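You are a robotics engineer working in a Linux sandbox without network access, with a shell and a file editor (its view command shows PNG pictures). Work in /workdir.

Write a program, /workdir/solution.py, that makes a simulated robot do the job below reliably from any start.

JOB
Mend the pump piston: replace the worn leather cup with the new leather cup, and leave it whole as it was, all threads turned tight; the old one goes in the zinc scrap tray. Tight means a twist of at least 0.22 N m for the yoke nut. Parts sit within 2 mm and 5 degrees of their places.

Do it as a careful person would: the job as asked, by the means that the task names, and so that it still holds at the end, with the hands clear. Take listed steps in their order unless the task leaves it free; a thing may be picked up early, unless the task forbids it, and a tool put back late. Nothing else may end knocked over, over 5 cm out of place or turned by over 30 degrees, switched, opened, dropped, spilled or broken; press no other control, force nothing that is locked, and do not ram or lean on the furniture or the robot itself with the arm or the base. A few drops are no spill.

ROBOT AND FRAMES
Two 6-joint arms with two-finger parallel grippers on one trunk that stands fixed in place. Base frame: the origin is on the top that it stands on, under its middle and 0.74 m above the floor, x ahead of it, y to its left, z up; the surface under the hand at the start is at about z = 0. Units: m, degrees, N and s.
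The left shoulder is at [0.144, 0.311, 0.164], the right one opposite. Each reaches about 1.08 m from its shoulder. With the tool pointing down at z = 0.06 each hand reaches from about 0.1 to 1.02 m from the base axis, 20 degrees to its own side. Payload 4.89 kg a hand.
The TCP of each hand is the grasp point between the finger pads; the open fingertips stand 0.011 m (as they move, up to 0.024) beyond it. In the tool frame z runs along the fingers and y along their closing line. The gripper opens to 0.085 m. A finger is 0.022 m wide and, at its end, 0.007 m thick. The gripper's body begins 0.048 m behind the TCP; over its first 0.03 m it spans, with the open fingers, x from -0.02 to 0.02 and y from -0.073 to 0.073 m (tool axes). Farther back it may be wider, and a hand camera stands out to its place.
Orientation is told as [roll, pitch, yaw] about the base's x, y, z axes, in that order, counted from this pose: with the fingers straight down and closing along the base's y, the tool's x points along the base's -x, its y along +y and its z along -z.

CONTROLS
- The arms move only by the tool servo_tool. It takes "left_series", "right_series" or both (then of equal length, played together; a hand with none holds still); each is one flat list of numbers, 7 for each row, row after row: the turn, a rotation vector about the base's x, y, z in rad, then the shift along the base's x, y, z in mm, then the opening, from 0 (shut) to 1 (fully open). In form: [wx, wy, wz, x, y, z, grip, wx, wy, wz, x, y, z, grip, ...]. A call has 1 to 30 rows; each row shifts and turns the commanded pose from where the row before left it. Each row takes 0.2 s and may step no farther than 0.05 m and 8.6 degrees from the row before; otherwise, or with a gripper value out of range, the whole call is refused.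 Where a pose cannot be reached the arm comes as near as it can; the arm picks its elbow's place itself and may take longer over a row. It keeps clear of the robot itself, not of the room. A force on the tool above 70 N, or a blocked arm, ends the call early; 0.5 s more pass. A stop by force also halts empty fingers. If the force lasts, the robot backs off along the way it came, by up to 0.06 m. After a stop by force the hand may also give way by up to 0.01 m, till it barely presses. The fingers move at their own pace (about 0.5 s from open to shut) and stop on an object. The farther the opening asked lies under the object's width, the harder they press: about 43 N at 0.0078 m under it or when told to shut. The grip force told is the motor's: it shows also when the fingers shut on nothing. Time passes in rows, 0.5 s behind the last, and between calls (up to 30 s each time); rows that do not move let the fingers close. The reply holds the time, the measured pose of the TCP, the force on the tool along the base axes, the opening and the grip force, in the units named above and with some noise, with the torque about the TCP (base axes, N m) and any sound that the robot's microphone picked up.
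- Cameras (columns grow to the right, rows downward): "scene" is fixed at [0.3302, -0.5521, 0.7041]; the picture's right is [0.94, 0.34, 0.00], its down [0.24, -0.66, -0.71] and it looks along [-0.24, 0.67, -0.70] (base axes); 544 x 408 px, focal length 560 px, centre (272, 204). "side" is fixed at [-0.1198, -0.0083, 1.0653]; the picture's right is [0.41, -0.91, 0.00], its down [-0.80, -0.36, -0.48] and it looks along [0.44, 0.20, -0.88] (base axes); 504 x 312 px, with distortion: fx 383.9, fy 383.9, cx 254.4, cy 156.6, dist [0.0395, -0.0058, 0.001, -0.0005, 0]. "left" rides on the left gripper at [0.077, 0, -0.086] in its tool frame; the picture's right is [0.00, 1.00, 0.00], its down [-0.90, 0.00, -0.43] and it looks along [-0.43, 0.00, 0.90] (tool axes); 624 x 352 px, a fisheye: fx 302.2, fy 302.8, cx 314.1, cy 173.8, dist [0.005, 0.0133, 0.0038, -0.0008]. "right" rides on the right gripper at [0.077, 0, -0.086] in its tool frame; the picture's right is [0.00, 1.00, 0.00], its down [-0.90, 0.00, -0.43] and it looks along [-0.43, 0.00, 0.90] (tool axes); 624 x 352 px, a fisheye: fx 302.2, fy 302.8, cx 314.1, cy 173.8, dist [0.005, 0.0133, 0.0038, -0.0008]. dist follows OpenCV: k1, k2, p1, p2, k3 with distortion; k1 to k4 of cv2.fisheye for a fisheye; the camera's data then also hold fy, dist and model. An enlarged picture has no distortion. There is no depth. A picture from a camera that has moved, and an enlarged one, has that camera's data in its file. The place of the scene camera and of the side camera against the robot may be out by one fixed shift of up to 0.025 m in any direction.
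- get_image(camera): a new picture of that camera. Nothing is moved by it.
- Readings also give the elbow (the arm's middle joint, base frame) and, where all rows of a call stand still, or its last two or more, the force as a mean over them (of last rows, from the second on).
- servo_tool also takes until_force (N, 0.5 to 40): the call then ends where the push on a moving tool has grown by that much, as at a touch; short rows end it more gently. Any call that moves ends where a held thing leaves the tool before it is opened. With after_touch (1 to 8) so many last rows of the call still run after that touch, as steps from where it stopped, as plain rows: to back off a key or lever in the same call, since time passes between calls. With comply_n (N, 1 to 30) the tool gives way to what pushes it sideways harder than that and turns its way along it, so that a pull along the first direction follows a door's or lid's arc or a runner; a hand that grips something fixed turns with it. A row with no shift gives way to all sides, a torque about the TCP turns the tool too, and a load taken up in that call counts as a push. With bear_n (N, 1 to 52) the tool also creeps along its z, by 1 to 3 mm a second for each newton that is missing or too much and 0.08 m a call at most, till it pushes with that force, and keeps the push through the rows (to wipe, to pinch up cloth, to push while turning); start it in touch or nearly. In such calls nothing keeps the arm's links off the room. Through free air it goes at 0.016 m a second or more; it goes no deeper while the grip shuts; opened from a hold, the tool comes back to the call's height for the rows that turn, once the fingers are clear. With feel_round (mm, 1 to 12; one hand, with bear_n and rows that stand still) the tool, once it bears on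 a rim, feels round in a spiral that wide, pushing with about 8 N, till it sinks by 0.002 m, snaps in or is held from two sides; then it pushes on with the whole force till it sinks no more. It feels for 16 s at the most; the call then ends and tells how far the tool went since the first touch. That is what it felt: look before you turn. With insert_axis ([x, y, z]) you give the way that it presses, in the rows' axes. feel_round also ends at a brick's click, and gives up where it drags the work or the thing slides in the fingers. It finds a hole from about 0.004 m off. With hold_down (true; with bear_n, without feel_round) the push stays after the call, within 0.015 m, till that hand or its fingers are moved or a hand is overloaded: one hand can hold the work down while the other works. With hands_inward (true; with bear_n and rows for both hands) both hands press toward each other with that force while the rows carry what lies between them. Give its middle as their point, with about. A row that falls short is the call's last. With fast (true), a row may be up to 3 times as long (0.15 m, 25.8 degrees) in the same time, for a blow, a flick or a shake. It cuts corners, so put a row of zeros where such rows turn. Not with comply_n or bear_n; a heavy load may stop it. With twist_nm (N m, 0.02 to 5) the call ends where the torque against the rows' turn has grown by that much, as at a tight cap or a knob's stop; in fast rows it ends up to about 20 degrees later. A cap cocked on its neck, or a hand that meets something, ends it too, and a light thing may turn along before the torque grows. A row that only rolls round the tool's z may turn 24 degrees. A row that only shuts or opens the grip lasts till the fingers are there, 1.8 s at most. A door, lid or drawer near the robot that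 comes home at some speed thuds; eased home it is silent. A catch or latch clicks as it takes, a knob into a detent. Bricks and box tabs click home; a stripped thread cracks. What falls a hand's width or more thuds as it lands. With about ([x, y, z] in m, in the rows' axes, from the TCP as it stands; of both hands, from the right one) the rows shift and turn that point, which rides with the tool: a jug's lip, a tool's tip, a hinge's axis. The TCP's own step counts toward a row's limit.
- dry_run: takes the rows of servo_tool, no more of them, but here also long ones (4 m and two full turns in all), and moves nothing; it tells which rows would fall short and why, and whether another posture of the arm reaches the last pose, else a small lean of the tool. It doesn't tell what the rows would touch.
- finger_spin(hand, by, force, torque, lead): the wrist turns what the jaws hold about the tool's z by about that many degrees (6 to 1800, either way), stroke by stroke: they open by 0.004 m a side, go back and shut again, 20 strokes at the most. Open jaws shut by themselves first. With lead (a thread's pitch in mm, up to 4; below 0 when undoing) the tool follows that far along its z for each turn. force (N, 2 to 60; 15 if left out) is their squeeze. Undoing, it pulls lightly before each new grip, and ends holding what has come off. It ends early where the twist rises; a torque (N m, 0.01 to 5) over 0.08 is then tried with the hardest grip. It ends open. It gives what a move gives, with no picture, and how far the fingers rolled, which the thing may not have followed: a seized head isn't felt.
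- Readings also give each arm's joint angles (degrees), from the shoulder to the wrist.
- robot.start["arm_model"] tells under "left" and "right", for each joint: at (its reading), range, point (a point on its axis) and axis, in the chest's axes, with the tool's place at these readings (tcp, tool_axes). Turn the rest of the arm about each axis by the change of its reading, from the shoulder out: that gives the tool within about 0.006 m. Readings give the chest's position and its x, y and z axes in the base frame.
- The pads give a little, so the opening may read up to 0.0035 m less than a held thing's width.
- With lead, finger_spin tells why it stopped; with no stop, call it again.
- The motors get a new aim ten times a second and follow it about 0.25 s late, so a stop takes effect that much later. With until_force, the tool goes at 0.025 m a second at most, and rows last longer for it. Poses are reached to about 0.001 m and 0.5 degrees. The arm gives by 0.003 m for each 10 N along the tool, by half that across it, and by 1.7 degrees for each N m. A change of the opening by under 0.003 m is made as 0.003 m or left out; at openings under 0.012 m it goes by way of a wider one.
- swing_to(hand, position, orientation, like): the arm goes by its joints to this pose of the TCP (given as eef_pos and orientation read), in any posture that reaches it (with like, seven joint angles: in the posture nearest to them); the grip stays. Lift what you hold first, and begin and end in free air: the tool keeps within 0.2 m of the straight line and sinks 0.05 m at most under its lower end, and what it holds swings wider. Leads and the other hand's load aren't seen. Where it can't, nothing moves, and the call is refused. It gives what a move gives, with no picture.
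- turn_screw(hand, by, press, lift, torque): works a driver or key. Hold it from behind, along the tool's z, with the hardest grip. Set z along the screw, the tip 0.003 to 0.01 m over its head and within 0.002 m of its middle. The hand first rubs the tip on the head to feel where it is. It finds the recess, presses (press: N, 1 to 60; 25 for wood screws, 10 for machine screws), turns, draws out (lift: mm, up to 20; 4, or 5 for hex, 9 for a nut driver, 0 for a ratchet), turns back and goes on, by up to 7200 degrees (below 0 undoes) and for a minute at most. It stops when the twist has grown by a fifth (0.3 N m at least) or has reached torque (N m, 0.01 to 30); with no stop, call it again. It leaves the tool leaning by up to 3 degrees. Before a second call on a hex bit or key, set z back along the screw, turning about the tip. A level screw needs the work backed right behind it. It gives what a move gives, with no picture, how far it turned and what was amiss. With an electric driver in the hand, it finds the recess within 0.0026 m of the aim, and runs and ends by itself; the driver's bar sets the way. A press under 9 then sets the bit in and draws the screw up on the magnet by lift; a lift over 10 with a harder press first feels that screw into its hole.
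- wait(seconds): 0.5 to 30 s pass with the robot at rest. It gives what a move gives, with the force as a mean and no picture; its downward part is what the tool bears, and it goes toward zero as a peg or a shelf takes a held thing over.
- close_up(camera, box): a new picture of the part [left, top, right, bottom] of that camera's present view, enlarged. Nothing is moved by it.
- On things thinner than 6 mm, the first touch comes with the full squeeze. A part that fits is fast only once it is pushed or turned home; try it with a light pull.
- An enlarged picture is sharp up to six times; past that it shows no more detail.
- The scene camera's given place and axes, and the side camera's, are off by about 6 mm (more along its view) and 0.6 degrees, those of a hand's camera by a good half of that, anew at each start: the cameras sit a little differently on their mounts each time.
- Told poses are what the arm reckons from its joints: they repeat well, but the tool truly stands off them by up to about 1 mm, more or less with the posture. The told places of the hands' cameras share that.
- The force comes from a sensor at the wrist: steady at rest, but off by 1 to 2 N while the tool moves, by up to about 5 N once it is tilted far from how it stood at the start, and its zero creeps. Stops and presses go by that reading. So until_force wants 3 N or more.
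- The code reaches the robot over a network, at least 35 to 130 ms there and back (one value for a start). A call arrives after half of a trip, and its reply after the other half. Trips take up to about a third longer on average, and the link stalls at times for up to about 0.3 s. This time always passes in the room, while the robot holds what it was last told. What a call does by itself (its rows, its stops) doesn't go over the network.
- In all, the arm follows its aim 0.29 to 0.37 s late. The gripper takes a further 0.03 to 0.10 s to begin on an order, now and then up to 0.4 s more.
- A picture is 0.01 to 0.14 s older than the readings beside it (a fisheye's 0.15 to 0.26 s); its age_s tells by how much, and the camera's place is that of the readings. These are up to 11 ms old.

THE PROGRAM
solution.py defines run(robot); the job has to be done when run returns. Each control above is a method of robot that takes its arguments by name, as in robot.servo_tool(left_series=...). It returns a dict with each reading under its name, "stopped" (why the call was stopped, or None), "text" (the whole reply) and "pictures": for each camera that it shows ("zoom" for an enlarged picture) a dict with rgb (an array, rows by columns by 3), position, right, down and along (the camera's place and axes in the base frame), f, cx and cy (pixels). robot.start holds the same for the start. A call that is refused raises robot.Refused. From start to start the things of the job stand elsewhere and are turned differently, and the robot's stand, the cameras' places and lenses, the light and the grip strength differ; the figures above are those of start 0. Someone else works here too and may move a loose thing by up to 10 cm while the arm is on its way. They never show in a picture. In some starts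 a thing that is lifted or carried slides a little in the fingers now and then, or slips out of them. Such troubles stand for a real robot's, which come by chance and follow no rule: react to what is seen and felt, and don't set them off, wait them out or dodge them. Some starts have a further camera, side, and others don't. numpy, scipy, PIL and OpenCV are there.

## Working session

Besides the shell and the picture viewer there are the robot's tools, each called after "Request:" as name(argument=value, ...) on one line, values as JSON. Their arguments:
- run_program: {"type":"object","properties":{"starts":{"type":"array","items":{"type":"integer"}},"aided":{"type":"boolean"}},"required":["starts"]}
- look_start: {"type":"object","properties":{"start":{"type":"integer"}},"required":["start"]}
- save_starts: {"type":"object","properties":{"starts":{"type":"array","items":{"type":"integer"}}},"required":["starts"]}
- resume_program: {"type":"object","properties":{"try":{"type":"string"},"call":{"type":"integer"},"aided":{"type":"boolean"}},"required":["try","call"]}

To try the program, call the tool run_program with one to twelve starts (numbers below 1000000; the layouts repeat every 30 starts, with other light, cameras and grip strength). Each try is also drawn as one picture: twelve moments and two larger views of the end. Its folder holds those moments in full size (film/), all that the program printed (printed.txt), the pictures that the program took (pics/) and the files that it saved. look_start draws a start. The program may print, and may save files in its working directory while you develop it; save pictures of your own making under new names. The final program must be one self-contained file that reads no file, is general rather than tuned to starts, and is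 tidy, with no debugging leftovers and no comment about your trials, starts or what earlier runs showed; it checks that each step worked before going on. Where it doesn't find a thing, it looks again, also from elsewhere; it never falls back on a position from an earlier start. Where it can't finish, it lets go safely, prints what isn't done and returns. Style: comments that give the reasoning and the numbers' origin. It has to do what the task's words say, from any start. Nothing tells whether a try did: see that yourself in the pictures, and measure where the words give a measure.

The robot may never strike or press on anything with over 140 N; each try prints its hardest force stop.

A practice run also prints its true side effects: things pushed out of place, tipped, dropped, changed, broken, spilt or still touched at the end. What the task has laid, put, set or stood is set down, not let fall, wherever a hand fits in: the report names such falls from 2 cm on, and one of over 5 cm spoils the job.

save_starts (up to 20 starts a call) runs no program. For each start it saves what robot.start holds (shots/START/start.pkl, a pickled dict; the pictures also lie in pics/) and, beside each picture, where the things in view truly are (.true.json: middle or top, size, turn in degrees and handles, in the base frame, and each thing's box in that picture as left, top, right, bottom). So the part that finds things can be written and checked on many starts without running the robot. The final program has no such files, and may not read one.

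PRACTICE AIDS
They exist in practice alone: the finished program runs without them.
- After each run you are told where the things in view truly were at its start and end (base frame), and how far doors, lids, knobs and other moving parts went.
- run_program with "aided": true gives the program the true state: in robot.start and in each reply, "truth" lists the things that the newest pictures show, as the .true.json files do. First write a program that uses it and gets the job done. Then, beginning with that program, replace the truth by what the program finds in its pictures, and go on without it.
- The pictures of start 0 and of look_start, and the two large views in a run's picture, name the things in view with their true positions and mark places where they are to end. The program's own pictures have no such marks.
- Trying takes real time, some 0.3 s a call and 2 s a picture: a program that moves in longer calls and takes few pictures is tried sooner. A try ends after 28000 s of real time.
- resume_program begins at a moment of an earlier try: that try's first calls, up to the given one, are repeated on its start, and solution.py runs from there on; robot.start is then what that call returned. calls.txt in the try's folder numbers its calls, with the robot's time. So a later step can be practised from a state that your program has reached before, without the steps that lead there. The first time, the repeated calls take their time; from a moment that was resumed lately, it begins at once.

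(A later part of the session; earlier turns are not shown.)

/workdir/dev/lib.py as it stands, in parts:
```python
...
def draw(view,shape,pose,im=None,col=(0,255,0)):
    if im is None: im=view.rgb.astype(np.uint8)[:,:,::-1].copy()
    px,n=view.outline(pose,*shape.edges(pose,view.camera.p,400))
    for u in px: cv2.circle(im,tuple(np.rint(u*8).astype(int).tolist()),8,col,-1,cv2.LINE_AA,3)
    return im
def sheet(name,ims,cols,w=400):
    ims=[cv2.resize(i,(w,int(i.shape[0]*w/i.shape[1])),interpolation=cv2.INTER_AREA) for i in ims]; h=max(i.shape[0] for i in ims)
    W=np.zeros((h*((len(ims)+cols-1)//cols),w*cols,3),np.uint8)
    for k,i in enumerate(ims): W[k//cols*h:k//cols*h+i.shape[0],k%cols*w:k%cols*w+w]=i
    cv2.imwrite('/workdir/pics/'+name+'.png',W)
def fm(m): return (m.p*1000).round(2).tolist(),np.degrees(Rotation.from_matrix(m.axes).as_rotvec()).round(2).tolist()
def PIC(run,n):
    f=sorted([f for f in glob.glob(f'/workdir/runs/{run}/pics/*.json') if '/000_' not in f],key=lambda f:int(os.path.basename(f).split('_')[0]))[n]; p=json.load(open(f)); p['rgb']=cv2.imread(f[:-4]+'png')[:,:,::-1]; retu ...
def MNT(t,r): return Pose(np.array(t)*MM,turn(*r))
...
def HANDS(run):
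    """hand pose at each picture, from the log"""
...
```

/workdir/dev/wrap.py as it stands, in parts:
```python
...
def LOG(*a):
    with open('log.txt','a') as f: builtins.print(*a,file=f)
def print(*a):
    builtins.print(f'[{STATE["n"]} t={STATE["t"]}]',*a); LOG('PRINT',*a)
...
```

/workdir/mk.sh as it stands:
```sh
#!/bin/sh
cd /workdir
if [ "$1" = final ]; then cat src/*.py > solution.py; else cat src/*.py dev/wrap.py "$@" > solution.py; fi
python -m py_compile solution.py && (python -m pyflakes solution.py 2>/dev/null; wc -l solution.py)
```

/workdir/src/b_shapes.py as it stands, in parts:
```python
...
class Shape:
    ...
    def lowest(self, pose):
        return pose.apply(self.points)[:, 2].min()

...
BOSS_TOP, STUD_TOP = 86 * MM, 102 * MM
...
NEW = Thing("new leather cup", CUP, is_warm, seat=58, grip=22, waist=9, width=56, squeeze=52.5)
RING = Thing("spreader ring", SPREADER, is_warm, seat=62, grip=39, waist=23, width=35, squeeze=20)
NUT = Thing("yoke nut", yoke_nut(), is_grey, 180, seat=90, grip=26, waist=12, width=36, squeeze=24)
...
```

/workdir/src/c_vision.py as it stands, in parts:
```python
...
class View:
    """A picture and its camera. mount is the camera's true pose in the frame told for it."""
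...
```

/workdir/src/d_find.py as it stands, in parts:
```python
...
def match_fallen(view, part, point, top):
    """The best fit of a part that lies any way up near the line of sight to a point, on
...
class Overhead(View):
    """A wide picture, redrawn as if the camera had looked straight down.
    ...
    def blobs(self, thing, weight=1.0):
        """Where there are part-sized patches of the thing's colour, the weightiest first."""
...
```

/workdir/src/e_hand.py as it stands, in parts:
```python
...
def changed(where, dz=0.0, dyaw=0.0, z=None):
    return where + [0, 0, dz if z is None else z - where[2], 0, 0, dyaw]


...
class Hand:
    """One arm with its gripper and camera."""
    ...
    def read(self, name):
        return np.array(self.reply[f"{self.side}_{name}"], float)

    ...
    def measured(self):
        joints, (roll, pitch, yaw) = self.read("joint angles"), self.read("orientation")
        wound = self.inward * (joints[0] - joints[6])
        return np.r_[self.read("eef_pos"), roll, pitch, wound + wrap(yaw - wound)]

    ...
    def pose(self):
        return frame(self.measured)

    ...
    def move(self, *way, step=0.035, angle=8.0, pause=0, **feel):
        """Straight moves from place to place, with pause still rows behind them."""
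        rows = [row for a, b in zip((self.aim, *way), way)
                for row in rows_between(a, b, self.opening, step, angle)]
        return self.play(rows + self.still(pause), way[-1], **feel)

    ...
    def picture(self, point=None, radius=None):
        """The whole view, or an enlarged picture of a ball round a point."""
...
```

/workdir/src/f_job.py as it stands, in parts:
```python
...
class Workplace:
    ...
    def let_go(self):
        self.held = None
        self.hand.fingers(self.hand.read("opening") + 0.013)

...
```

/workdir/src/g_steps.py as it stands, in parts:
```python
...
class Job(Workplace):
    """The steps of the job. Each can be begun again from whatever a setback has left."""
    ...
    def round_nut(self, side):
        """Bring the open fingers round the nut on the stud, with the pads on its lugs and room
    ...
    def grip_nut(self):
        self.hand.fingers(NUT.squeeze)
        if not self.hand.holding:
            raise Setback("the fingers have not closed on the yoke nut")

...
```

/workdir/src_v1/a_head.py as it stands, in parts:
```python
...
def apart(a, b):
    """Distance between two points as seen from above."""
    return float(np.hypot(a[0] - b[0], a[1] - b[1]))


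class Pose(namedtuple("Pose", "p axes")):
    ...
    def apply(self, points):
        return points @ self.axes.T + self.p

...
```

```bash
cd /workdir && nproc && ls runs dev && cat lg.sh pv.py dev/resume.py && grep -n "TRUE spreader\|P1[3-7] " runs/017_start6/log.txt | head -20
```

```text
2
dev:
M.pkl
base.py
cam4.npy
dims.py
e1.py
e2.py
e3.py
e4.py
e5.py
e6.py
e7.py
e8.py
e9.py
lib.py
r.py
resume.py
sub.py
t1.py
t2.py
t3.py
t4.py
t5.py
t6.py
wrap.py
x1.py

runs:
002_start7
003_start4
004_start4
005_start4
006_start7
007_start4
008_start0
008_start12
008_start18
008_start6
008_start7
008_start9
009_start18
009_start6
009_start9
010_start6
011_start6
012_start6
013_start6
014_start6
015_start6
016_start6
017_start12
017_start18
017_start6
017_start7
#!/bin/sh
# lg.sh run from to
awk -v a=$2 -v b=$3 '$1+0==$1 && $1!="" {n=$1} n>=a && n<=b' /workdir/runs/$1/log.txt | sed "s/servo //; s/stopped in row/STOP/; s/ (right hand)//; s/ (left hand)//; s/the force on the tool changed by as much as was asked.*/force/; s/{'until_force': \([0-9]*\)}/u\1/; s/, /,/g; s/close_up//; s/leather //" | cut -c1-${4:-190}
import sys
exec(open('/workdir/dev/lib.py').read())
run=sys.argv[1]; ids=[int(a) for a in sys.argv[4:]]; ims=[]
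for i in ids:
    im=PIC(run,i)['rgb'][:,:,::-1].copy(); cv2.putText(im,f'P{i}',(5,30),0,1,(0,255,255),2); ims.append(im)
sheet('m1',ims,int(sys.argv[2]),int(sys.argv[3]))
import sys,base64
# usage: resume.py run call > snippet
b=base64.b64encode(open(f'/workdir/runs/{sys.argv[1]}/state_{sys.argv[2]}.bin','rb').read()).decode()
print(f'''
import base64,zlib
_STEP,_N,_D=_pk.loads(zlib.decompress(base64.b64decode("{b}")))
_T={{t.name:t for t in (WORN,NEW,RING,NUT,TRAY)}}
_dec=lambda v:_T[v[1]] if v[0]=='T' else Pose(v[1],v[2]) if v[0]=='P' else [_dec(x) for x in v[1]] if v[0]=='L' else {{_dec(k):_dec(x) for k,x in v[1]}} if v[0]=='D' else v[1]
_init=Job.__init__
def _i2(self,robot):
    _init(self,robot); d=_dec(_D); hs=d.pop('hands'); self.__dict__.update(d); STATE['n']=_N
    if hs[0]['side']=='left': self.hand,self.idle=self.idle,self.hand
    self.hand.__dict__.update(hs[0]); self.idle.__dict__.update(hs[1])
Job.__init__=_i2
def _p3(self,step,*a):
    if STATE.setdefault('step',0)<_STEP: STATE['step']+=1; return
    return _p2(self,step,*a)
Job.persist=_p3
_si=Spy.__init__
def _s2(s,r):
    _si(s,r); s.start=dict(r.start); s.start['pictures']={{c:r.get_image(camera=c)['pictures'][c] for c in('left','right')}}
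    s.start.setdefault('arm_model',{{'left':{{'point':[[0.06,0.42,0]]}},'right':{{'point':[[0.06,-0.42,0]]}}}})
Spy.__init__=_s2
_N+=2
''')
7:      TRUE spreader ring [0.3, 0.0, 0.076] -90.0 0 [0.062, 0.09]
169:94 P13 close_up right [241, 105, 402, 266]
186:104 P14 close_up right [253, 91, 385, 223]
187:      TRUE spreader ring [0.239, 0.017, 0.021] -54.0 105 [-0.011, 0.052]
192:106 P15 get_image right 
193:107 P16 close_up right [242, 135, 322, 215]
196:108 P17 close_up right [238, 272, 318, 352]
```

```bash
cd /workdir && cat > dev/t7.py <<'E'
exec(open('/workdir/dev/lib.py').read())
run='017_start6'; H=HANDS(run); M=MNT([-3.7,1.7,2.0],[0.4,0,0.1])
st=pickle.load(open('/workdir/shots/6/start.pkl','rb'))
class R: start=st
h=Hand(R,'right')
def V(k):
    v=View(PIC(run,k),M); v.told=H[k][0]@h.lens_in_hand; return v
ov=Overhead(V(15))
t=time.time(); b=ov.blobs(RING); print(time.time()-t,(b[:6]*1000).round())
ims=[ov.rgb.astype(np.uint8)[:,:,::-1].copy()]
for k in (14,16):
    v=V(k); t=time.process_time()
    pt=min(b,key=lambda p:apart(p,(0.239,0.017)))
    f=match_fallen(v,RING,pt if k==16 else np.array([0.245,0.01,0.02]),STUD_TOP); print(k,time.process_time()-t,f.support,fm(f.pose),f.pose.tilt,f.pose.apply(RING.shape.middle),RING.shape.lowest(f.pose))
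    ims.append(draw(v,RING.shape,f.pose))
sheet('m1',ims,3,500)
E
python dev/t7.py
```

```text
0.08428645133972168 [[ 433.  444.   14.]
 [ 435.  387.   14.]
 [ 588. -498.   14.]
 [ 421.  535.   14.]
 [ 610. -532.   14.]
 [ 586.  -14.   14.]]
14 6.253112554 0.47682985663414 ([247.92, 24.68, 19.79], [123.09, 37.66, -96.74]) 104.08630275767581 [0.23647578 0.01736852 0.01638234] -0.004456457529774267
16 5.619989717999999 0.43758857250213623 ([271.83, 11.93, 8.31], [-135.81, 12.52, 113.83]) 100.2734634476428 [0.25816321 0.01363076 0.00581445] -0.01584058954982928
```

View /workdir/pics/m1.png

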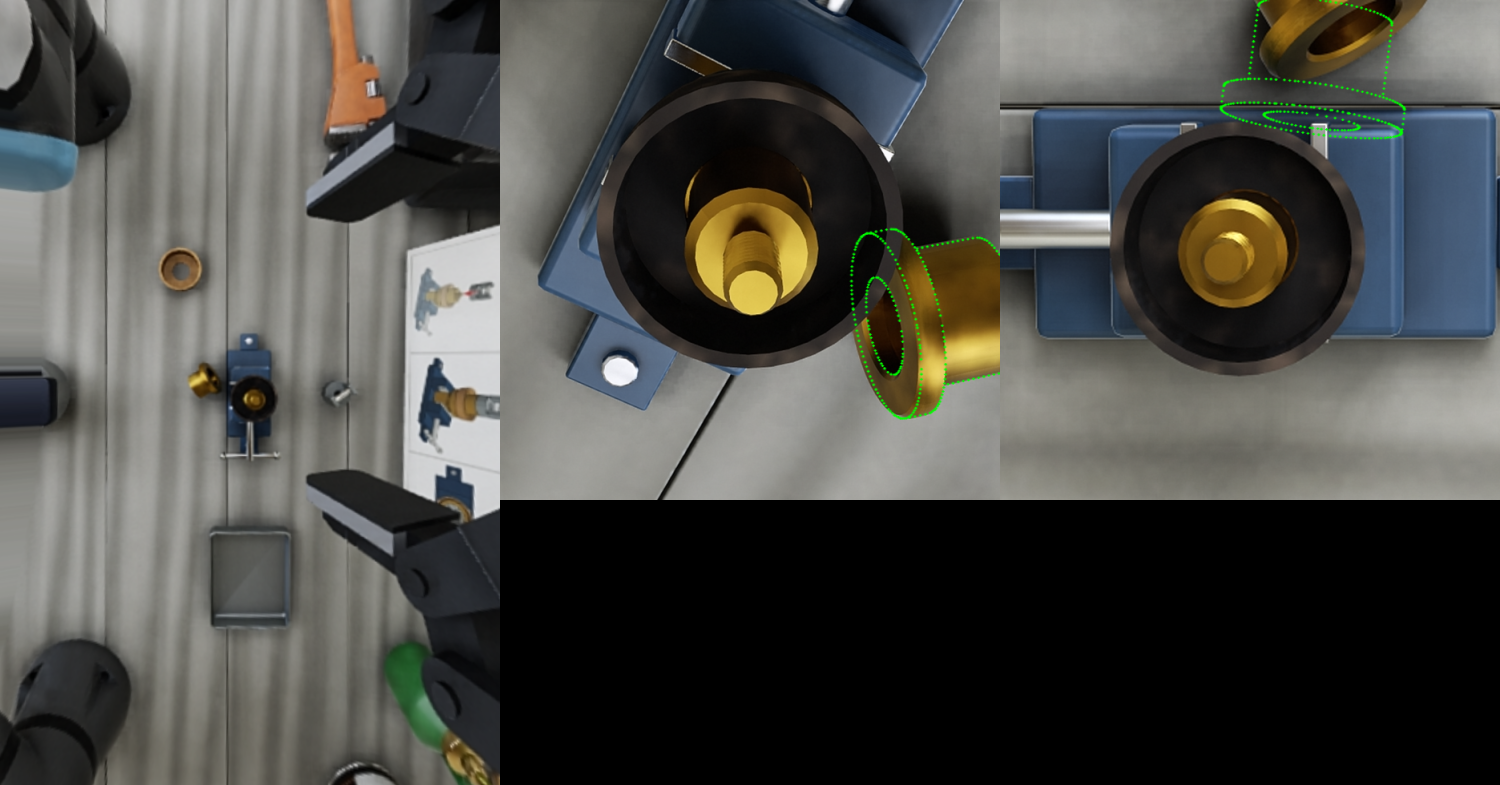

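```bash
cd /workdir && cat > dev/epi.py <<'E'

_wd=Job.withdraw
def _wd2(self):
    if NUT in self.stack and NEW in self.stack:
        LOG('#### EPILOGUE')
        self.round_nut(-1); self.grip_nut(); h=self.hand; ts=[]
        y0=h.measured[5]
        for k in range(8):
            h.move(changed(h.aim,dyaw=-1.0),pause=2); ts.append((round(h.measured[5]-y0,1),float(h.read('wrist_torque')[2])))
            if abs(ts[-1][1])>0.6: break
        print('tighten more',ts)
        self.let_go(); h.picture()
    _wd(self)
Job.withdraw=_wd2
E
./mk.sh dev/epi.py
```

```text
1524 solution.py
```

Request:
run_program(starts=[12,6,11,13,0,3], aided=true)

```text
start 12: the program ran to its end; ended at 502 s after 281 calls; force stops 0; side effects: none; picture: runs/018_start12/film.png
truly, at the start (base frame, m): new leather cup middle [0.068, 0.13, 0.009], turned 60.0 degrees; spreader ring middle [0.2, 0.0, 0.076], turned -90.0 degrees; yoke nut middle [0.2, 0.0, 0.11], turned -90.0 degrees; worn leather cup middle [0.2, 0.0, 0.067], turned -90.0 degrees; scrap top [0.2, -0.25, 0.004], turned -90.0 degrees; leaflet middle [0.419, -0.019, 0.133], turned -97.0 degrees; tool box lid middle [0.519, 0.45, 0.167], turned to -0.0 degrees (shut 0.0, open 105.0); oil can middle [0.42, -0.36, 0.093], turned -75.0 degrees; tool box middle [0.52, 0.45, 0.062], turned -92.0 degrees
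truly, at the end (base frame, m): new leather cup middle [0.201, 0.0, 0.067], turned 63.0 degrees; spreader ring middle [0.2, 0.0, 0.076], turned -86.0 degrees; yoke nut middle [0.2, 0.0, 0.11], turned 97.0 degrees; worn leather cup middle [0.2, -0.249, 0.013], turned -86.0 degrees; scrap top [0.2, -0.25, 0.004], turned -90.0 degrees; leaflet middle [0.419, -0.019, 0.133], turned -97.0 degrees; zinc scrap tray middle [0.2, -0.25, 0.011], turned -90.0 degrees; tool box lid middle [0.519, 0.45, 0.167], turned to -0.0 degrees (shut 0.0, open 105.0)
truly, parts that move: tool box lid turns from 0 (shut) to 105 (open) degrees: -0 at the start, -0 to -0 on the way, -0 at the end
[264 t=475.6] Done: new cup fitted, yoke nut tightened to 0.35 N m, worn cup in the tray.
[277 t=496.8] tighten more [(np.float64(-0.4), 0.34), (np.float64(-1.6), 0.16), (np.float64(-2.8), 0.25), (np.float64(-3.6), 0.26), (np.float64(-4.9), 0.22), (np.float64(-5.6), 0.26), (np.float64(-6.8), 0.06), (np.float64(-7.4), 0.47)]
cpu 71 robot 502.1

start 6: the program ran to its end; ended at 511 s after 265 calls; force stops 0; side effects: none; picture: runs/018_start6/film.png
truly, at the start (base frame, m): new leather cup middle [0.206, 0.169, 0.009], turned -110.0 degrees; spreader ring middle [0.3, 0.0, 0.076], turned -90.0 degrees; yoke nut middle [0.3, 0.0, 0.11], turned -90.0 degrees; worn leather cup middle [0.3, 0.0, 0.067], turned -90.0 degrees; scrap top [0.3, -0.25, 0.004], turned -90.0 degrees; tool box lid middle [0.619, 0.45, 0.167], turned to -0.0 degrees (shut 0.0, open 105.0); oil can middle [0.52, -0.36, 0.093], turned -75.0 degrees; leaflet middle [0.613, -0.013, 0.133], turned -91.0 degrees; tool box middle [0.62, 0.45, 0.062], turned -92.0 degrees; pipe wrench middle [0.43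, 0.47, 0.015], turned -84.0 degrees; zinc scrap tray middle [0.3, -0.25, 0.011], turned -90.0 degrees; wood varnish tin middle [0.46, -0.57, 0.059], turned -90.0 degrees
truly, at the end (base frame, m): new leather cup middle [0.301, 0.0, 0.067], turned -124.0 degrees; spreader ring middle [0.3, 0.0, 0.076], turned -87.0 degrees; yoke nut middle [0.3, 0.0, 0.11], turned 104.0 degrees; worn leather cup middle [0.299, -0.252, 0.013], turned -85.0 degrees; scrap top [0.3, -0.25, 0.004], turned -90.0 degrees; leaflet middle [0.613, -0.013, 0.133], turned -91.0 degrees; zinc scrap tray middle [0.3, -0.25, 0.011], turned -90.0 degrees
truly, parts that move: tool box lid turns from 0 (shut) to 105 (open) degrees: -0 at the start, -0 to -0 on the way, -0 at the end
[147 t=274.8] Setback: the spreader ring has left the fingers.
[248 t=483.3] Done: new cup fitted, yoke nut tightened to 0.35 N m, worn cup in the tray.
[261 t=505.2] tighten more [(np.float64(-0.6), 0.23), (np.float64(-1.7), 0.25), (np.float64(-3.0), 0.18), (np.float64(-3.7), 0.24), (np.float64(-4.9), 0.15), (np.float64(-5.7), 0.14), (np.float64(-6.8), 0.21), (np.float64(-7.4), 0.42)]
cpu 69 robot 510.6

start 11: the program ran to its end; ended at 576 s after 316 calls; force stops 0; side effects: none; picture: runs/018_start11/film.png
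truly, at the start (base frame, m): new leather cup middle [0.331, 0.039, 0.009], turned 18.0 degrees; spreader ring middle [0.2, 0.05, 0.076], turned -90.0 degrees; yoke nut middle [0.2, 0.05, 0.11], turned -90.0 degrees; worn leather cup middle [0.2, 0.05, 0.067], turned -90.0 degrees; scrap top [0.2, -0.2, 0.004], turned -90.0 degrees; oil can middle [0.42, -0.31, 0.093], turned -75.0 degrees; leaflet middle [0.511, 0.045, 0.133], turned -98.0 degrees; wooden mallet middle [0.59, -0.4, 0.03], turned -86.0 degrees; tool box lid middle [0.519, 0.5, 0.167], turned to -0.0 degrees (shut 0.0, open 105.0); wood varnish tin middle [0.36, -0.52, 0.059], turned -90.0 degrees
truly, at the end (base frame, m): new leather cup middle [0.199, 0.05, 0.067], turned 16.0 degrees; spreader ring middle [0.2, 0.05, 0.076], turned -90.0 degrees; yoke nut middle [0.2, 0.05, 0.11], turned -84.0 degrees; worn leather cup middle [0.203, -0.199, 0.013], turned -130.0 degrees; scrap top [0.2, -0.2, 0.004], turned -90.0 degrees; leaflet middle [0.511, 0.045, 0.133], turned -98.0 degrees; zinc scrap tray middle [0.2, -0.2, 0.011], turned -90.0 degrees
truly, parts that move: tool box lid turns from 0 (shut) to 105 (open) degrees: -0 at the start, -0 to -0 on the way, -0 at the end
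[121 t=214.2] Setback: the tray is no longer where it was.
[126 t=222.1] Setback: something is in the way of the worn leather cup.
[163 t=295.8] Setback: the new leather cup is no longer where it was.
[177 t=323.2] Setback: the fingers have not closed on the new leather cup.
[178 t=323.8] Setback: the hand was stopped on its way.
[299 t=550.0] Done: new cup fitted, yoke nut tightened to 0.35 N m, worn cup in the tray.
[312 t=570.8] tighten more [(np.float64(-0.6), 0.25), (np.float64(-1.8), 0.21), (np.float64(-2.6), 0.1), (np.float64(-3.6), 0.2), (np.float64(-4.9), 0.05), (np.float64(-5.8), 0.21), (np.float64(-6.7), 0.17), (np.float64(-7.4), 0.41)]
cpu 88 robot 575.9

start 13: the program ran to its end; ended at 471 s after 250 calls; force stops 0; side effects: none; picture: runs/018_start13/film.png
truly, at the start (base frame, m): new leather cup middle [0.321, 0.194, 0.009], turned -160.0 degrees; spreader ring middle [0.3, 0.05, 0.076], turned -90.0 degrees; yoke nut middle [0.3, 0.05, 0.11], turned -90.0 degrees; worn leather cup middle [0.3, 0.05, 0.067], turned -90.0 degrees; scrap top [0.3, -0.2, 0.004], turned -90.0 degrees; leaflet middle [0.534, 0.045, 0.133], turned -90.0 degrees; tool box lid middle [0.619, 0.5, 0.167], turned to -0.0 degrees (shut 0.0, open 105.0); oil can middle [0.52, -0.31, 0.093], turned -75.0 degrees; tool box middle [0.62, 0.5, 0.062], turned -92.0 degrees; zinc scrap tray middle [0.3, -0.2, 0.011], turned -90.0 degrees; pipe wrench middle [0.43, 0.52, 0.015], turned -84.0 degrees
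truly, at the end (base frame, m): new leather cup middle [0.3, 0.05, 0.067], turned -160.0 degrees; spreader ring middle [0.3, 0.05, 0.076], turned -89.0 degrees; yoke nut middle [0.3, 0.05, 0.11], turned 99.0 degrees; worn leather cup middle [0.3, -0.201, 0.013], turned -88.0 degrees; scrap top [0.3, -0.2, 0.004], turned -90.0 degrees; leaflet middle [0.534, 0.045, 0.133], turned -90.0 degrees; zinc scrap tray middle [0.3, -0.2, 0.011], turned -90.0 degrees
truly, parts that move: tool box lid turns from 0 (shut) to 105 (open) degrees: -0 at the start, -0 to -0 on the way, -0 at the end
[233 t=443.1] Done: new cup fitted, yoke nut tightened to 0.35 N m, worn cup in the tray.
[246 t=464.9] tighten more [(np.float64(-0.5), 0.29), (np.float64(-1.6), 0.27), (np.float64(-2.6), 0.23), (np.float64(-3.5), 0.22), (np.float64(-4.4), 0.18), (np.float64(-5.8), 0.01), (np.float64(-6.4), 0.26), (np.float64(-7.3), 0.44)]
cpu 64 robot 470.5

start 0: the program ran to its end; ended at 374 s after 283 calls; force stops 0; side effects: none; picture: runs/018_start0/film.png
truly, at the start (base frame, m): new leather cup middle [0.08, 0.118, 0.009], turned 179.0 degrees; spreader ring middle [0.2, 0.15, 0.076], turned -90.0 degrees; yoke nut middle [0.2, 0.15, 0.11], turned -90.0 degrees; worn leather cup middle [0.2, 0.15, 0.067], turned -90.0 degrees; scrap top [0.2, -0.1, 0.004], turned -90.0 degrees; tool box lid middle [0.519, 0.6, 0.167], turned to -0.0 degrees (shut 0.0, open 105.0); leaflet middle [0.41, 0.151, 0.133], turned -90.0 degrees; tool box middle [0.52, 0.6, 0.062], turned -92.0 degrees; pipe wrench middle [0.33, 0.62, 0.015], turned -84.0 degrees; oil can middle [0.42, -0.21, 0.093], turned -75.0 degrees; zinc scrap tray middle [0.2, -0.1, 0.011], turned -90.0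 degrees
truly, at the end (base frame, m): new leather cup middle [0.2, 0.15, 0.067], turned 179.0 degrees; spreader ring middle [0.2, 0.444, 0.014], turned -95.0 degrees; yoke nut middle [0.2, 0.325, 0.02], turned 60.0 degrees; worn leather cup middle [0.201, -0.101, 0.013], turned -28.0 degrees; scrap top [0.2, -0.1, 0.004], turned -90.0 degrees; pipe wrench middle [0.33, 0.62, 0.015], turned -84.0 degrees; leaflet middle [0.41, 0.151, 0.133], turned -90.0 degrees; tool box lid middle [0.519, 0.6, 0.167], turned to -0.0 degrees (shut 0.0, open 105.0); tool box middle [0.52, 0.6, 0.062], turned -92.0 degrees
truly, parts that move: tool box lid turns from 0 (shut) to 105 (open) degrees: -0 at the start, -0 to -0 on the way, -0 at the end
[134 t=218.4] Setback: the tray is no longer where it was.
[148 t=227.1] Setback: something is in the way of the worn leather cup.
[163 t=240.0] Setback: something is in the way of the worn leather cup.
[178 t=252.9] Setback: something is in the way of the worn leather cup.
[245 t=357.5] Setback: the spreader ring is no longer where it was.
[251 t=363.7] Setback: not found: spreader ring.
[257 t=365.4] Setback: not found: spreader ring.
[263 t=366.8] Setback: not found: spreader ring.
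[269 t=368.3] Setback: not found: spreader ring.
[275 t=369.8] Setback: not found: spreader ring.
[281 t=371.2] Setback: not found: spreader ring.
[281 t=371.2] Gave up: not found: spreader ring. Not done: put back the spreader ring; screw the yoke nut tight; check that the worn cup is still in the tray.
cpu 68 robot 373.9

start 3: the program ran to its end; ended at 468 s after 261 calls; force stops 0; side effects: none; picture: runs/018_start3/film.png
truly, at the start (base frame, m): new leather cup middle [0.195, 0.298, 0.009], turned -34.0 degrees; spreader ring middle [0.2, 0.1, 0.076], turned -90.0 degrees; yoke nut middle [0.2, 0.1, 0.11], turned -90.0 degrees; worn leather cup middle [0.2, 0.1, 0.067], turned -90.0 degrees; scrap top [0.2, -0.15, 0.004], turned -90.0 degrees; tool box lid middle [0.519, 0.55, 0.167], turned to -0.0 degrees (shut 0.0, open 105.0); leaflet middle [0.497, 0.104, 0.133], turned -84.0 degrees; tool box middle [0.52, 0.55, 0.062], turned -92.0 degrees; pipe wrench middle [0.33, 0.57, 0.015], turned -84.0 degrees; zinc scrap tray middle [0.2, -0.15, 0.011], turned -90.0 degrees; oil can middle [0.42, -0.26, 0.093], turned -75.0 degrees
truly, at the end (base frame, m): new leather cup middle [0.201, 0.1, 0.067], turned -34.0 degrees; spreader ring middle [0.2, 0.1, 0.076], turned -90.0 degrees; yoke nut middle [0.2, 0.1, 0.11], turned 104.0 degrees; worn leather cup middle [0.208, -0.149, 0.013], turned -89.0 degrees; scrap top [0.2, -0.15, 0.004], turned -90.0 degrees; leaflet middle [0.497, 0.104, 0.133], turned -84.0 degrees; zinc scrap tray middle [0.2, -0.15, 0.011], turned -90.0 degrees
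truly, parts that move: tool box lid turns from 0 (shut) to 105 (open) degrees: -0 at the start, -0 to -0 on the way, -0 at the end
[244 t=442.0] Done: new cup fitted, yoke nut tightened to 0.35 N m, worn cup in the tray.
[257 t=462.7] tighten more [(np.float64(-0.5), 0.27), (np.float64(-1.6), 0.28), (np.float64(-2.8), 0.13), (np.float64(-3.5), 0.22), (np.float64(-4.7), 0.19), (np.float64(-5.9), 0.2), (np.float64(-6.7), 0.23), (np.float64(-7.7), 0.34)]
cpu 81 robot 467.6
```

```bash
cd /workdir && for s in 12 6 11 13 3; do echo == $s; grep -n "TRUE yoke\|finge\|EPILOGUE\|twist_nm.*stopped" runs/018_start$s/log.txt | tail -7 | cut -c1-330; done; ./lg.sh 018_start12 252 281 200
```

```text
== 12
315:      TRUE yoke nut [0.2, 0.001, 0.146] 104.0 0 [0.126, 0.167]
326:      TRUE yoke nut [0.2, 0.0, 0.118] 14.0 0 [0.098, 0.138]
375:250 servo r t=439.3 23 [0.1, -0.1, -0.7] g24 {'fast': False, 'twist_nm': 0.15} -> [200.1, 0.3, 117.4] [0.0, -0.1, 14.4] F [-0.2, 1.6, 0.1] T -0.02 35.6 36.6 stopped in row 19 (right hand): the torque grew by the amount asked; the commanded pose is now the measured one
379:      TRUE yoke nut [0.2, 0.0, 0.11] 113.0 0 [0.09, 0.13]
381:253 finge r t=454.4 1 [0, 0, 0] g0 {'by': 90, 'force': 40, 'torque': 0.35, 'lead': 1.5} -> [200.1, 0.1, 117.2] [0.1, -0.1, -2.6] F [0.2, 0.1, 0.7] T 0.0 54.0 0.0 fingers rolled: 8.0 strokes: 2 stopped: the twist at the wrist rose to the torque asked for
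386:      TRUE yoke nut [0.2, 0.0, 0.11] 97.0 0 [0.09, 0.13]
407:#### EPILOGUE
== 6
308:      TRUE yoke nut [0.301, 0.0, 0.147] 104.0 0 [0.127, 0.167]
319:      TRUE yoke nut [0.3, 0.0, 0.118] 15.0 0 [0.098, 0.138]
368:235 servo r t=448.5 23 [0.1, 0.1, -0.7] g24 {'fast': False, 'twist_nm': 0.15} -> [299.7, -0.2, 117.3] [0.0, -0.2, 19.9] F [0.6, 0.7, 0.3] T -0.02 35.6 32.3 stopped in row 17 (right hand): the torque grew by the amount asked; the commanded pose is now the measured one
372:      TRUE yoke nut [0.3, 0.0, 0.11] 119.0 0 [0.09, 0.13]
374:238 finge r t=463.9 1 [0, 0, 0] g0 {'by': 90, 'force': 40, 'torque': 0.35, 'lead': 1.5} -> [300.1, -0.1, 117.5] [0.0, -0.2, 6.2] F [0.5, -0.3, 0.1] T 0.01 54.0 0.1 fingers rolled: 7.0 strokes: 2 stopped: the twist at the wrist rose to the torque asked for
378:      TRUE yoke nut [0.3, 0.0, 0.11] 104.0 0 [0.09, 0.13]
398:#### EPILOGUE
== 11
409:      TRUE yoke nut [0.201, 0.049, 0.147] -76.0 0 [0.127, 0.167]
420:      TRUE yoke nut [0.2, 0.05, 0.118] -170.0 0 [0.098, 0.138]
469:286 servo r t=516.1 23 [-0.1, 0.0, -0.8] g24 {'fast': False, 'twist_nm': 0.15} -> [200.6, 50.0, 116.9] [0.1, -0.1, 17.6] F [2.3, 1.9, -0.1] T -0.06 35.6 35.2 stopped in row 19 (right hand): the torque grew by the amount asked; the commanded pose is now the measured one
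473:      TRUE yoke nut [0.2, 0.05, 0.11] -67.0 0 [0.09, 0.13]
475:289 finge r t=531.4 1 [0, 0, 0] g0 {'by': 90, 'force': 40, 'torque': 0.35, 'lead': 1.5} -> [200.4, 49.6, 116.6] [0.0, -0.1, -2.6] F [0.0, 1.0, -0.2] T -0.02 54.1 0.0 fingers rolled: 9.0 strokes: 2 stopped: the twist at the wrist rose to the torque asked for
479:      TRUE yoke nut [0.2, 0.05, 0.11] -84.0 0 [0.09, 0.13]
499:#### EPILOGUE
== 13
277:      TRUE yoke nut [0.3, 0.05, 0.147] 104.0 0 [0.127, 0.167]
288:      TRUE yoke nut [0.3, 0.05, 0.118] 13.0 0 [0.098, 0.138]
337:220 servo r t=410.3 23 [-0.1, 0.1, -0.7] g24 {'fast': False, 'twist_nm': 0.15} -> [299.9, 50.0, 117.0] [0.2, -0.1, 19.4] F [0.7, -0.5, 1.4] T -0.04 35.6 27.7 stopped in row 17 (right hand): the torque grew by the amount asked; the commanded pose is now the measured one
341:      TRUE yoke nut [0.3, 0.05, 0.11] 117.0 0 [0.09, 0.13]
343:223 finge r t=425.1 1 [0, 0, 0] g0 {'by': 90, 'force': 40, 'torque': 0.35, 'lead': 1.5} -> [300.2, 50.0, 116.9] [0.1, -0.2, 1.8] F [0.6, 0.3, -0.9] T 0.0 54.1 0.1 fingers rolled: 8.0 strokes: 2 stopped: the twist at the wrist rose to the torque asked for
347:      TRUE yoke nut [0.3, 0.05, 0.11] 99.0 0 [0.09, 0.13]
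367:#### EPILOGUE
== 3
278:      TRUE yoke nut [0.201, 0.1, 0.146] 104.0 0 [0.126, 0.166]
289:      TRUE yoke nut [0.2, 0.1, 0.118] 16.0 0 [0.098, 0.138]
338:221 servo r t=391.7 23 [0.0, -0.0, -0.7] g24 {'fast': False, 'twist_nm': 0.15} -> [200.3, 100.1, 116.6] [0.0, -0.1, 22.3] F [0.5, -0.8, 0.0] T -0.06 35.7 35.5 stopped in row 19 (right hand): the torque grew by the amount asked; the commanded pose is now the measured one
342:      TRUE yoke nut [0.2, 0.1, 0.11] 118.0 0 [0.09, 0.13]
344:224 finge r t=406.2 1 [0, 0, 0] g0 {'by': 90, 'force': 40, 'torque': 0.35, 'lead': 1.5} -> [200.2, 100.0, 116.6] [0.0, 0.0, 7.3] F [0.9, -0.3, 0.4] T 0.0 53.9 0.1 fingers rolled: 8.0 strokes: 2 stopped: the twist at the wrist rose to the torque asked for
348:      TRUE yoke nut [0.2, 0.1, 0.11] 104.0 0 [0.09, 0.13]
387:#### EPILOGUE
252 P37  right [193,108,437,352]
      TRUE yoke nut [0.2,0.0,0.11] 113.0 0 [0.09,0.13]
    best_fit 0.84 [200.1,0.4,88.9] [-0.2,-0.0,22.4] tilt 0 n18
253 finge r t=454.4 1 [0,0,0] g0 {'by': 90,'force': 40,'torque': 0.35,'lead': 1.5} -> [200.1,0.1,117.2] [0.1,-0.1,-2.6] F [0.2,0.1,0.7] T 0.0 54.0 0.0 fingers rolled: 8.0 strokes: 2 stopped: the twist
254 r t=456.1 5 [0.0,0.0,47.8] g54  -> [200.0,0.3,164.6] [0.1,-0.1,-2.6] F [0.3,-0.8,-0.3] T -0.02 54.0 0.1
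## on_piston yoke nut
255 P38  right [225,106,403,284]
      TRUE new cup [0.201,0.0,0.067] 63.0 0 [0.058,0.075]
      TRUE yoke nut [0.2,0.0,0.11] 97.0 0 [0.09,0.13]
    best_fit 0.80 [199.7,0.1,89.3] [-0.1,-0.3,6.5] tilt 0 n18
#### STEP g after call 255
## check_tray
## survey scrap tray
256 l t=458.9 7 [94.6,174.4,0.0] g69  -> [500.7,293.3,580.0] [-0.3,0.2,0.2] F [0.0,-0.5,-0.4] T -0.01 68.9 0.0
257 dry right every row is in reach
258 r t=462.6 14 [99.9,49.8,215.1] g85  -> [300.2,49.9,379.6] [0.1,20.0,-0.1] F [-1.3,-1.0,0.3] T -0.07 85.1 0.0
259 P39 get_image right 
260 P40  right [91,62,194,165]
    best_fit 0.78 [199.3,-250.5,-3.1] [0.0,0.0,-0.0] tilt 0 n18
## survey worn cup
261 dry right every row is in reach
262 r t=475.6 3 [-0.0,0.0,0.1] g85  -> [300.2,49.9,379.6] [0.1,20.0,-0.1] F [-1.3,-1.1,0.4] T -0.07 85.1 0.1
263 P41 get_image right 
264 P42  right [100,73,180,153]
    best_fit 0.82 [199.2,-247.3,5.9] [0.0,0.0,0.0] tilt 0 n1
    has_colour worn cup True [ 0.09 -1.21]
## scrap_worn_cup
## track_down worn cup
PRINT Done: new cup fitted,yoke nut tightened to 0.35 N m,worn cup in the tray.
#### EPILOGUE
265 r t=480.8 14 [-100.2,-50.0,-214.9] g56  -> [199.9,-0.2,165.0] [-0.2,0.1,6.6] F [-0.2,-0.8,0.2] T 0.0 56.0 0.1
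## on_piston yoke nut
266 P43  right [227,106,405,284]
    best_fit 0.81 [199.7,0.0,89.6] [0.1,-0.3,6.5] tilt 0 n18
267 r t=482.4 1 [-0.0,0.0,0.0] g56  -> [199.9,-0.3,165.1] [-0.2,0.1,6.6] F [-0.3,-0.8,0.4] T 0.01 56.0 0.0
268 r t=485.1 2 [-0.0,0.1,-49.4] g56 u6 -> [199.8,-0.0,115.6] [-0.2,0.1,6.6] F [0.1,-0.4,1.0] T 0.01 56.0 0.1
269 r t=486.3 1 [0.0,0.0,0.0] g24  -> [199.8,0.3,115.9] [-0.1,0.1,6.6] F [-0.1,-0.1,1.7] T -0.01 36.1 36.5
270 r t=487.6 3 [0.0,0.0,0.0] g24  -> [199.8,0.3,115.9] [-0.1,0.1,6.2] F [0.1,0.0,0.6] T 0.34 36.1 36.8
271 r t=488.9 3 [0.0,0.0,0.0] g24  -> [199.7,0.3,115.9] [-0.1,0.1,5.0] F [-0.6,-0.9,2.4] T 0.16 36.1 36.6
272 r t=490.2 3 [0.0,0.0,0.0] g24  -> [199.6,0.3,115.9] [-0.1,0.1,3.8] F [-0.5,-1.5,1.9] T 0.25 36.1 36.8
273 r t=491.5 3 [0.0,0.0,0.0] g24  -> [199.6,0.3,115.8] [-0.1,0.2,3.0] F [0.2,0.1,0.4] T 0.26 36.1 37.1
274 r t=492.8 3 [0.0,0.0,0.0] g24  -> [199.5,0.2,115.8] [-0.1,0.2,1.7] F [-0.4,0.2,0.2] T 0.22 35.6 36.2
275 r t=494.1 3 [0.0,0.0,0.0] g24  -> [199.4,0.3,115.8] [-0.2,-0.3,1.0] F [1.1,0.1,0.6] T 0.26 35.6 37.0
276 r t=495.4 3 [0.0,0.0,0.0] g24  -> [199.4,0.3,115.8] [-0.1,-0.2,-0.2] F [-0.5,-0.4,3.7] T 0.06 35.6 37.3
277 r t=496.8 3 [0.0,0.0,0.0] g24  -> [199.5,0.3,115.8] [-0.1,-0.3,-0.8] F [1.1,0.3,1.0] T 0.47 35.6 36.8
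PRINT tighten more [(np.float64(-0.4),0.34),(np.float64(-1.6),0.16),(np.float64(-2.8),0.25),(np.float64(-3.6),0.26),(np.float64(-4.9),0.22),(np.float64(-5.6),0.26),(np.float64(-6.8),0.06),(np.float64(
278 r t=497.9 1 [0.0,0.0,0.0] g49  -> [199.5,0.2,115.8] [-0.1,-0.2,-1.3] F [-0.2,-0.4,1.0] T 0.01 49.3 0.1
279 P44 get_image right 
## back_off
280 r t=500.7 2 [0.0,0.0,49.2] g49 u25 -> [199.7,0.1,164.7] [-0.1,-0.3,-1.3] F [0.2,-1.2,-0.5] T -0.02 49.3 0.1
281 r t=502.1 3 [0.0,0.0,85.1] g49  -> [199.8,-0.3,250.7] [-0.1,-0.3,-1.3] F [0.3,-0.2,0.1] T -0.01 49.3 0.1
```

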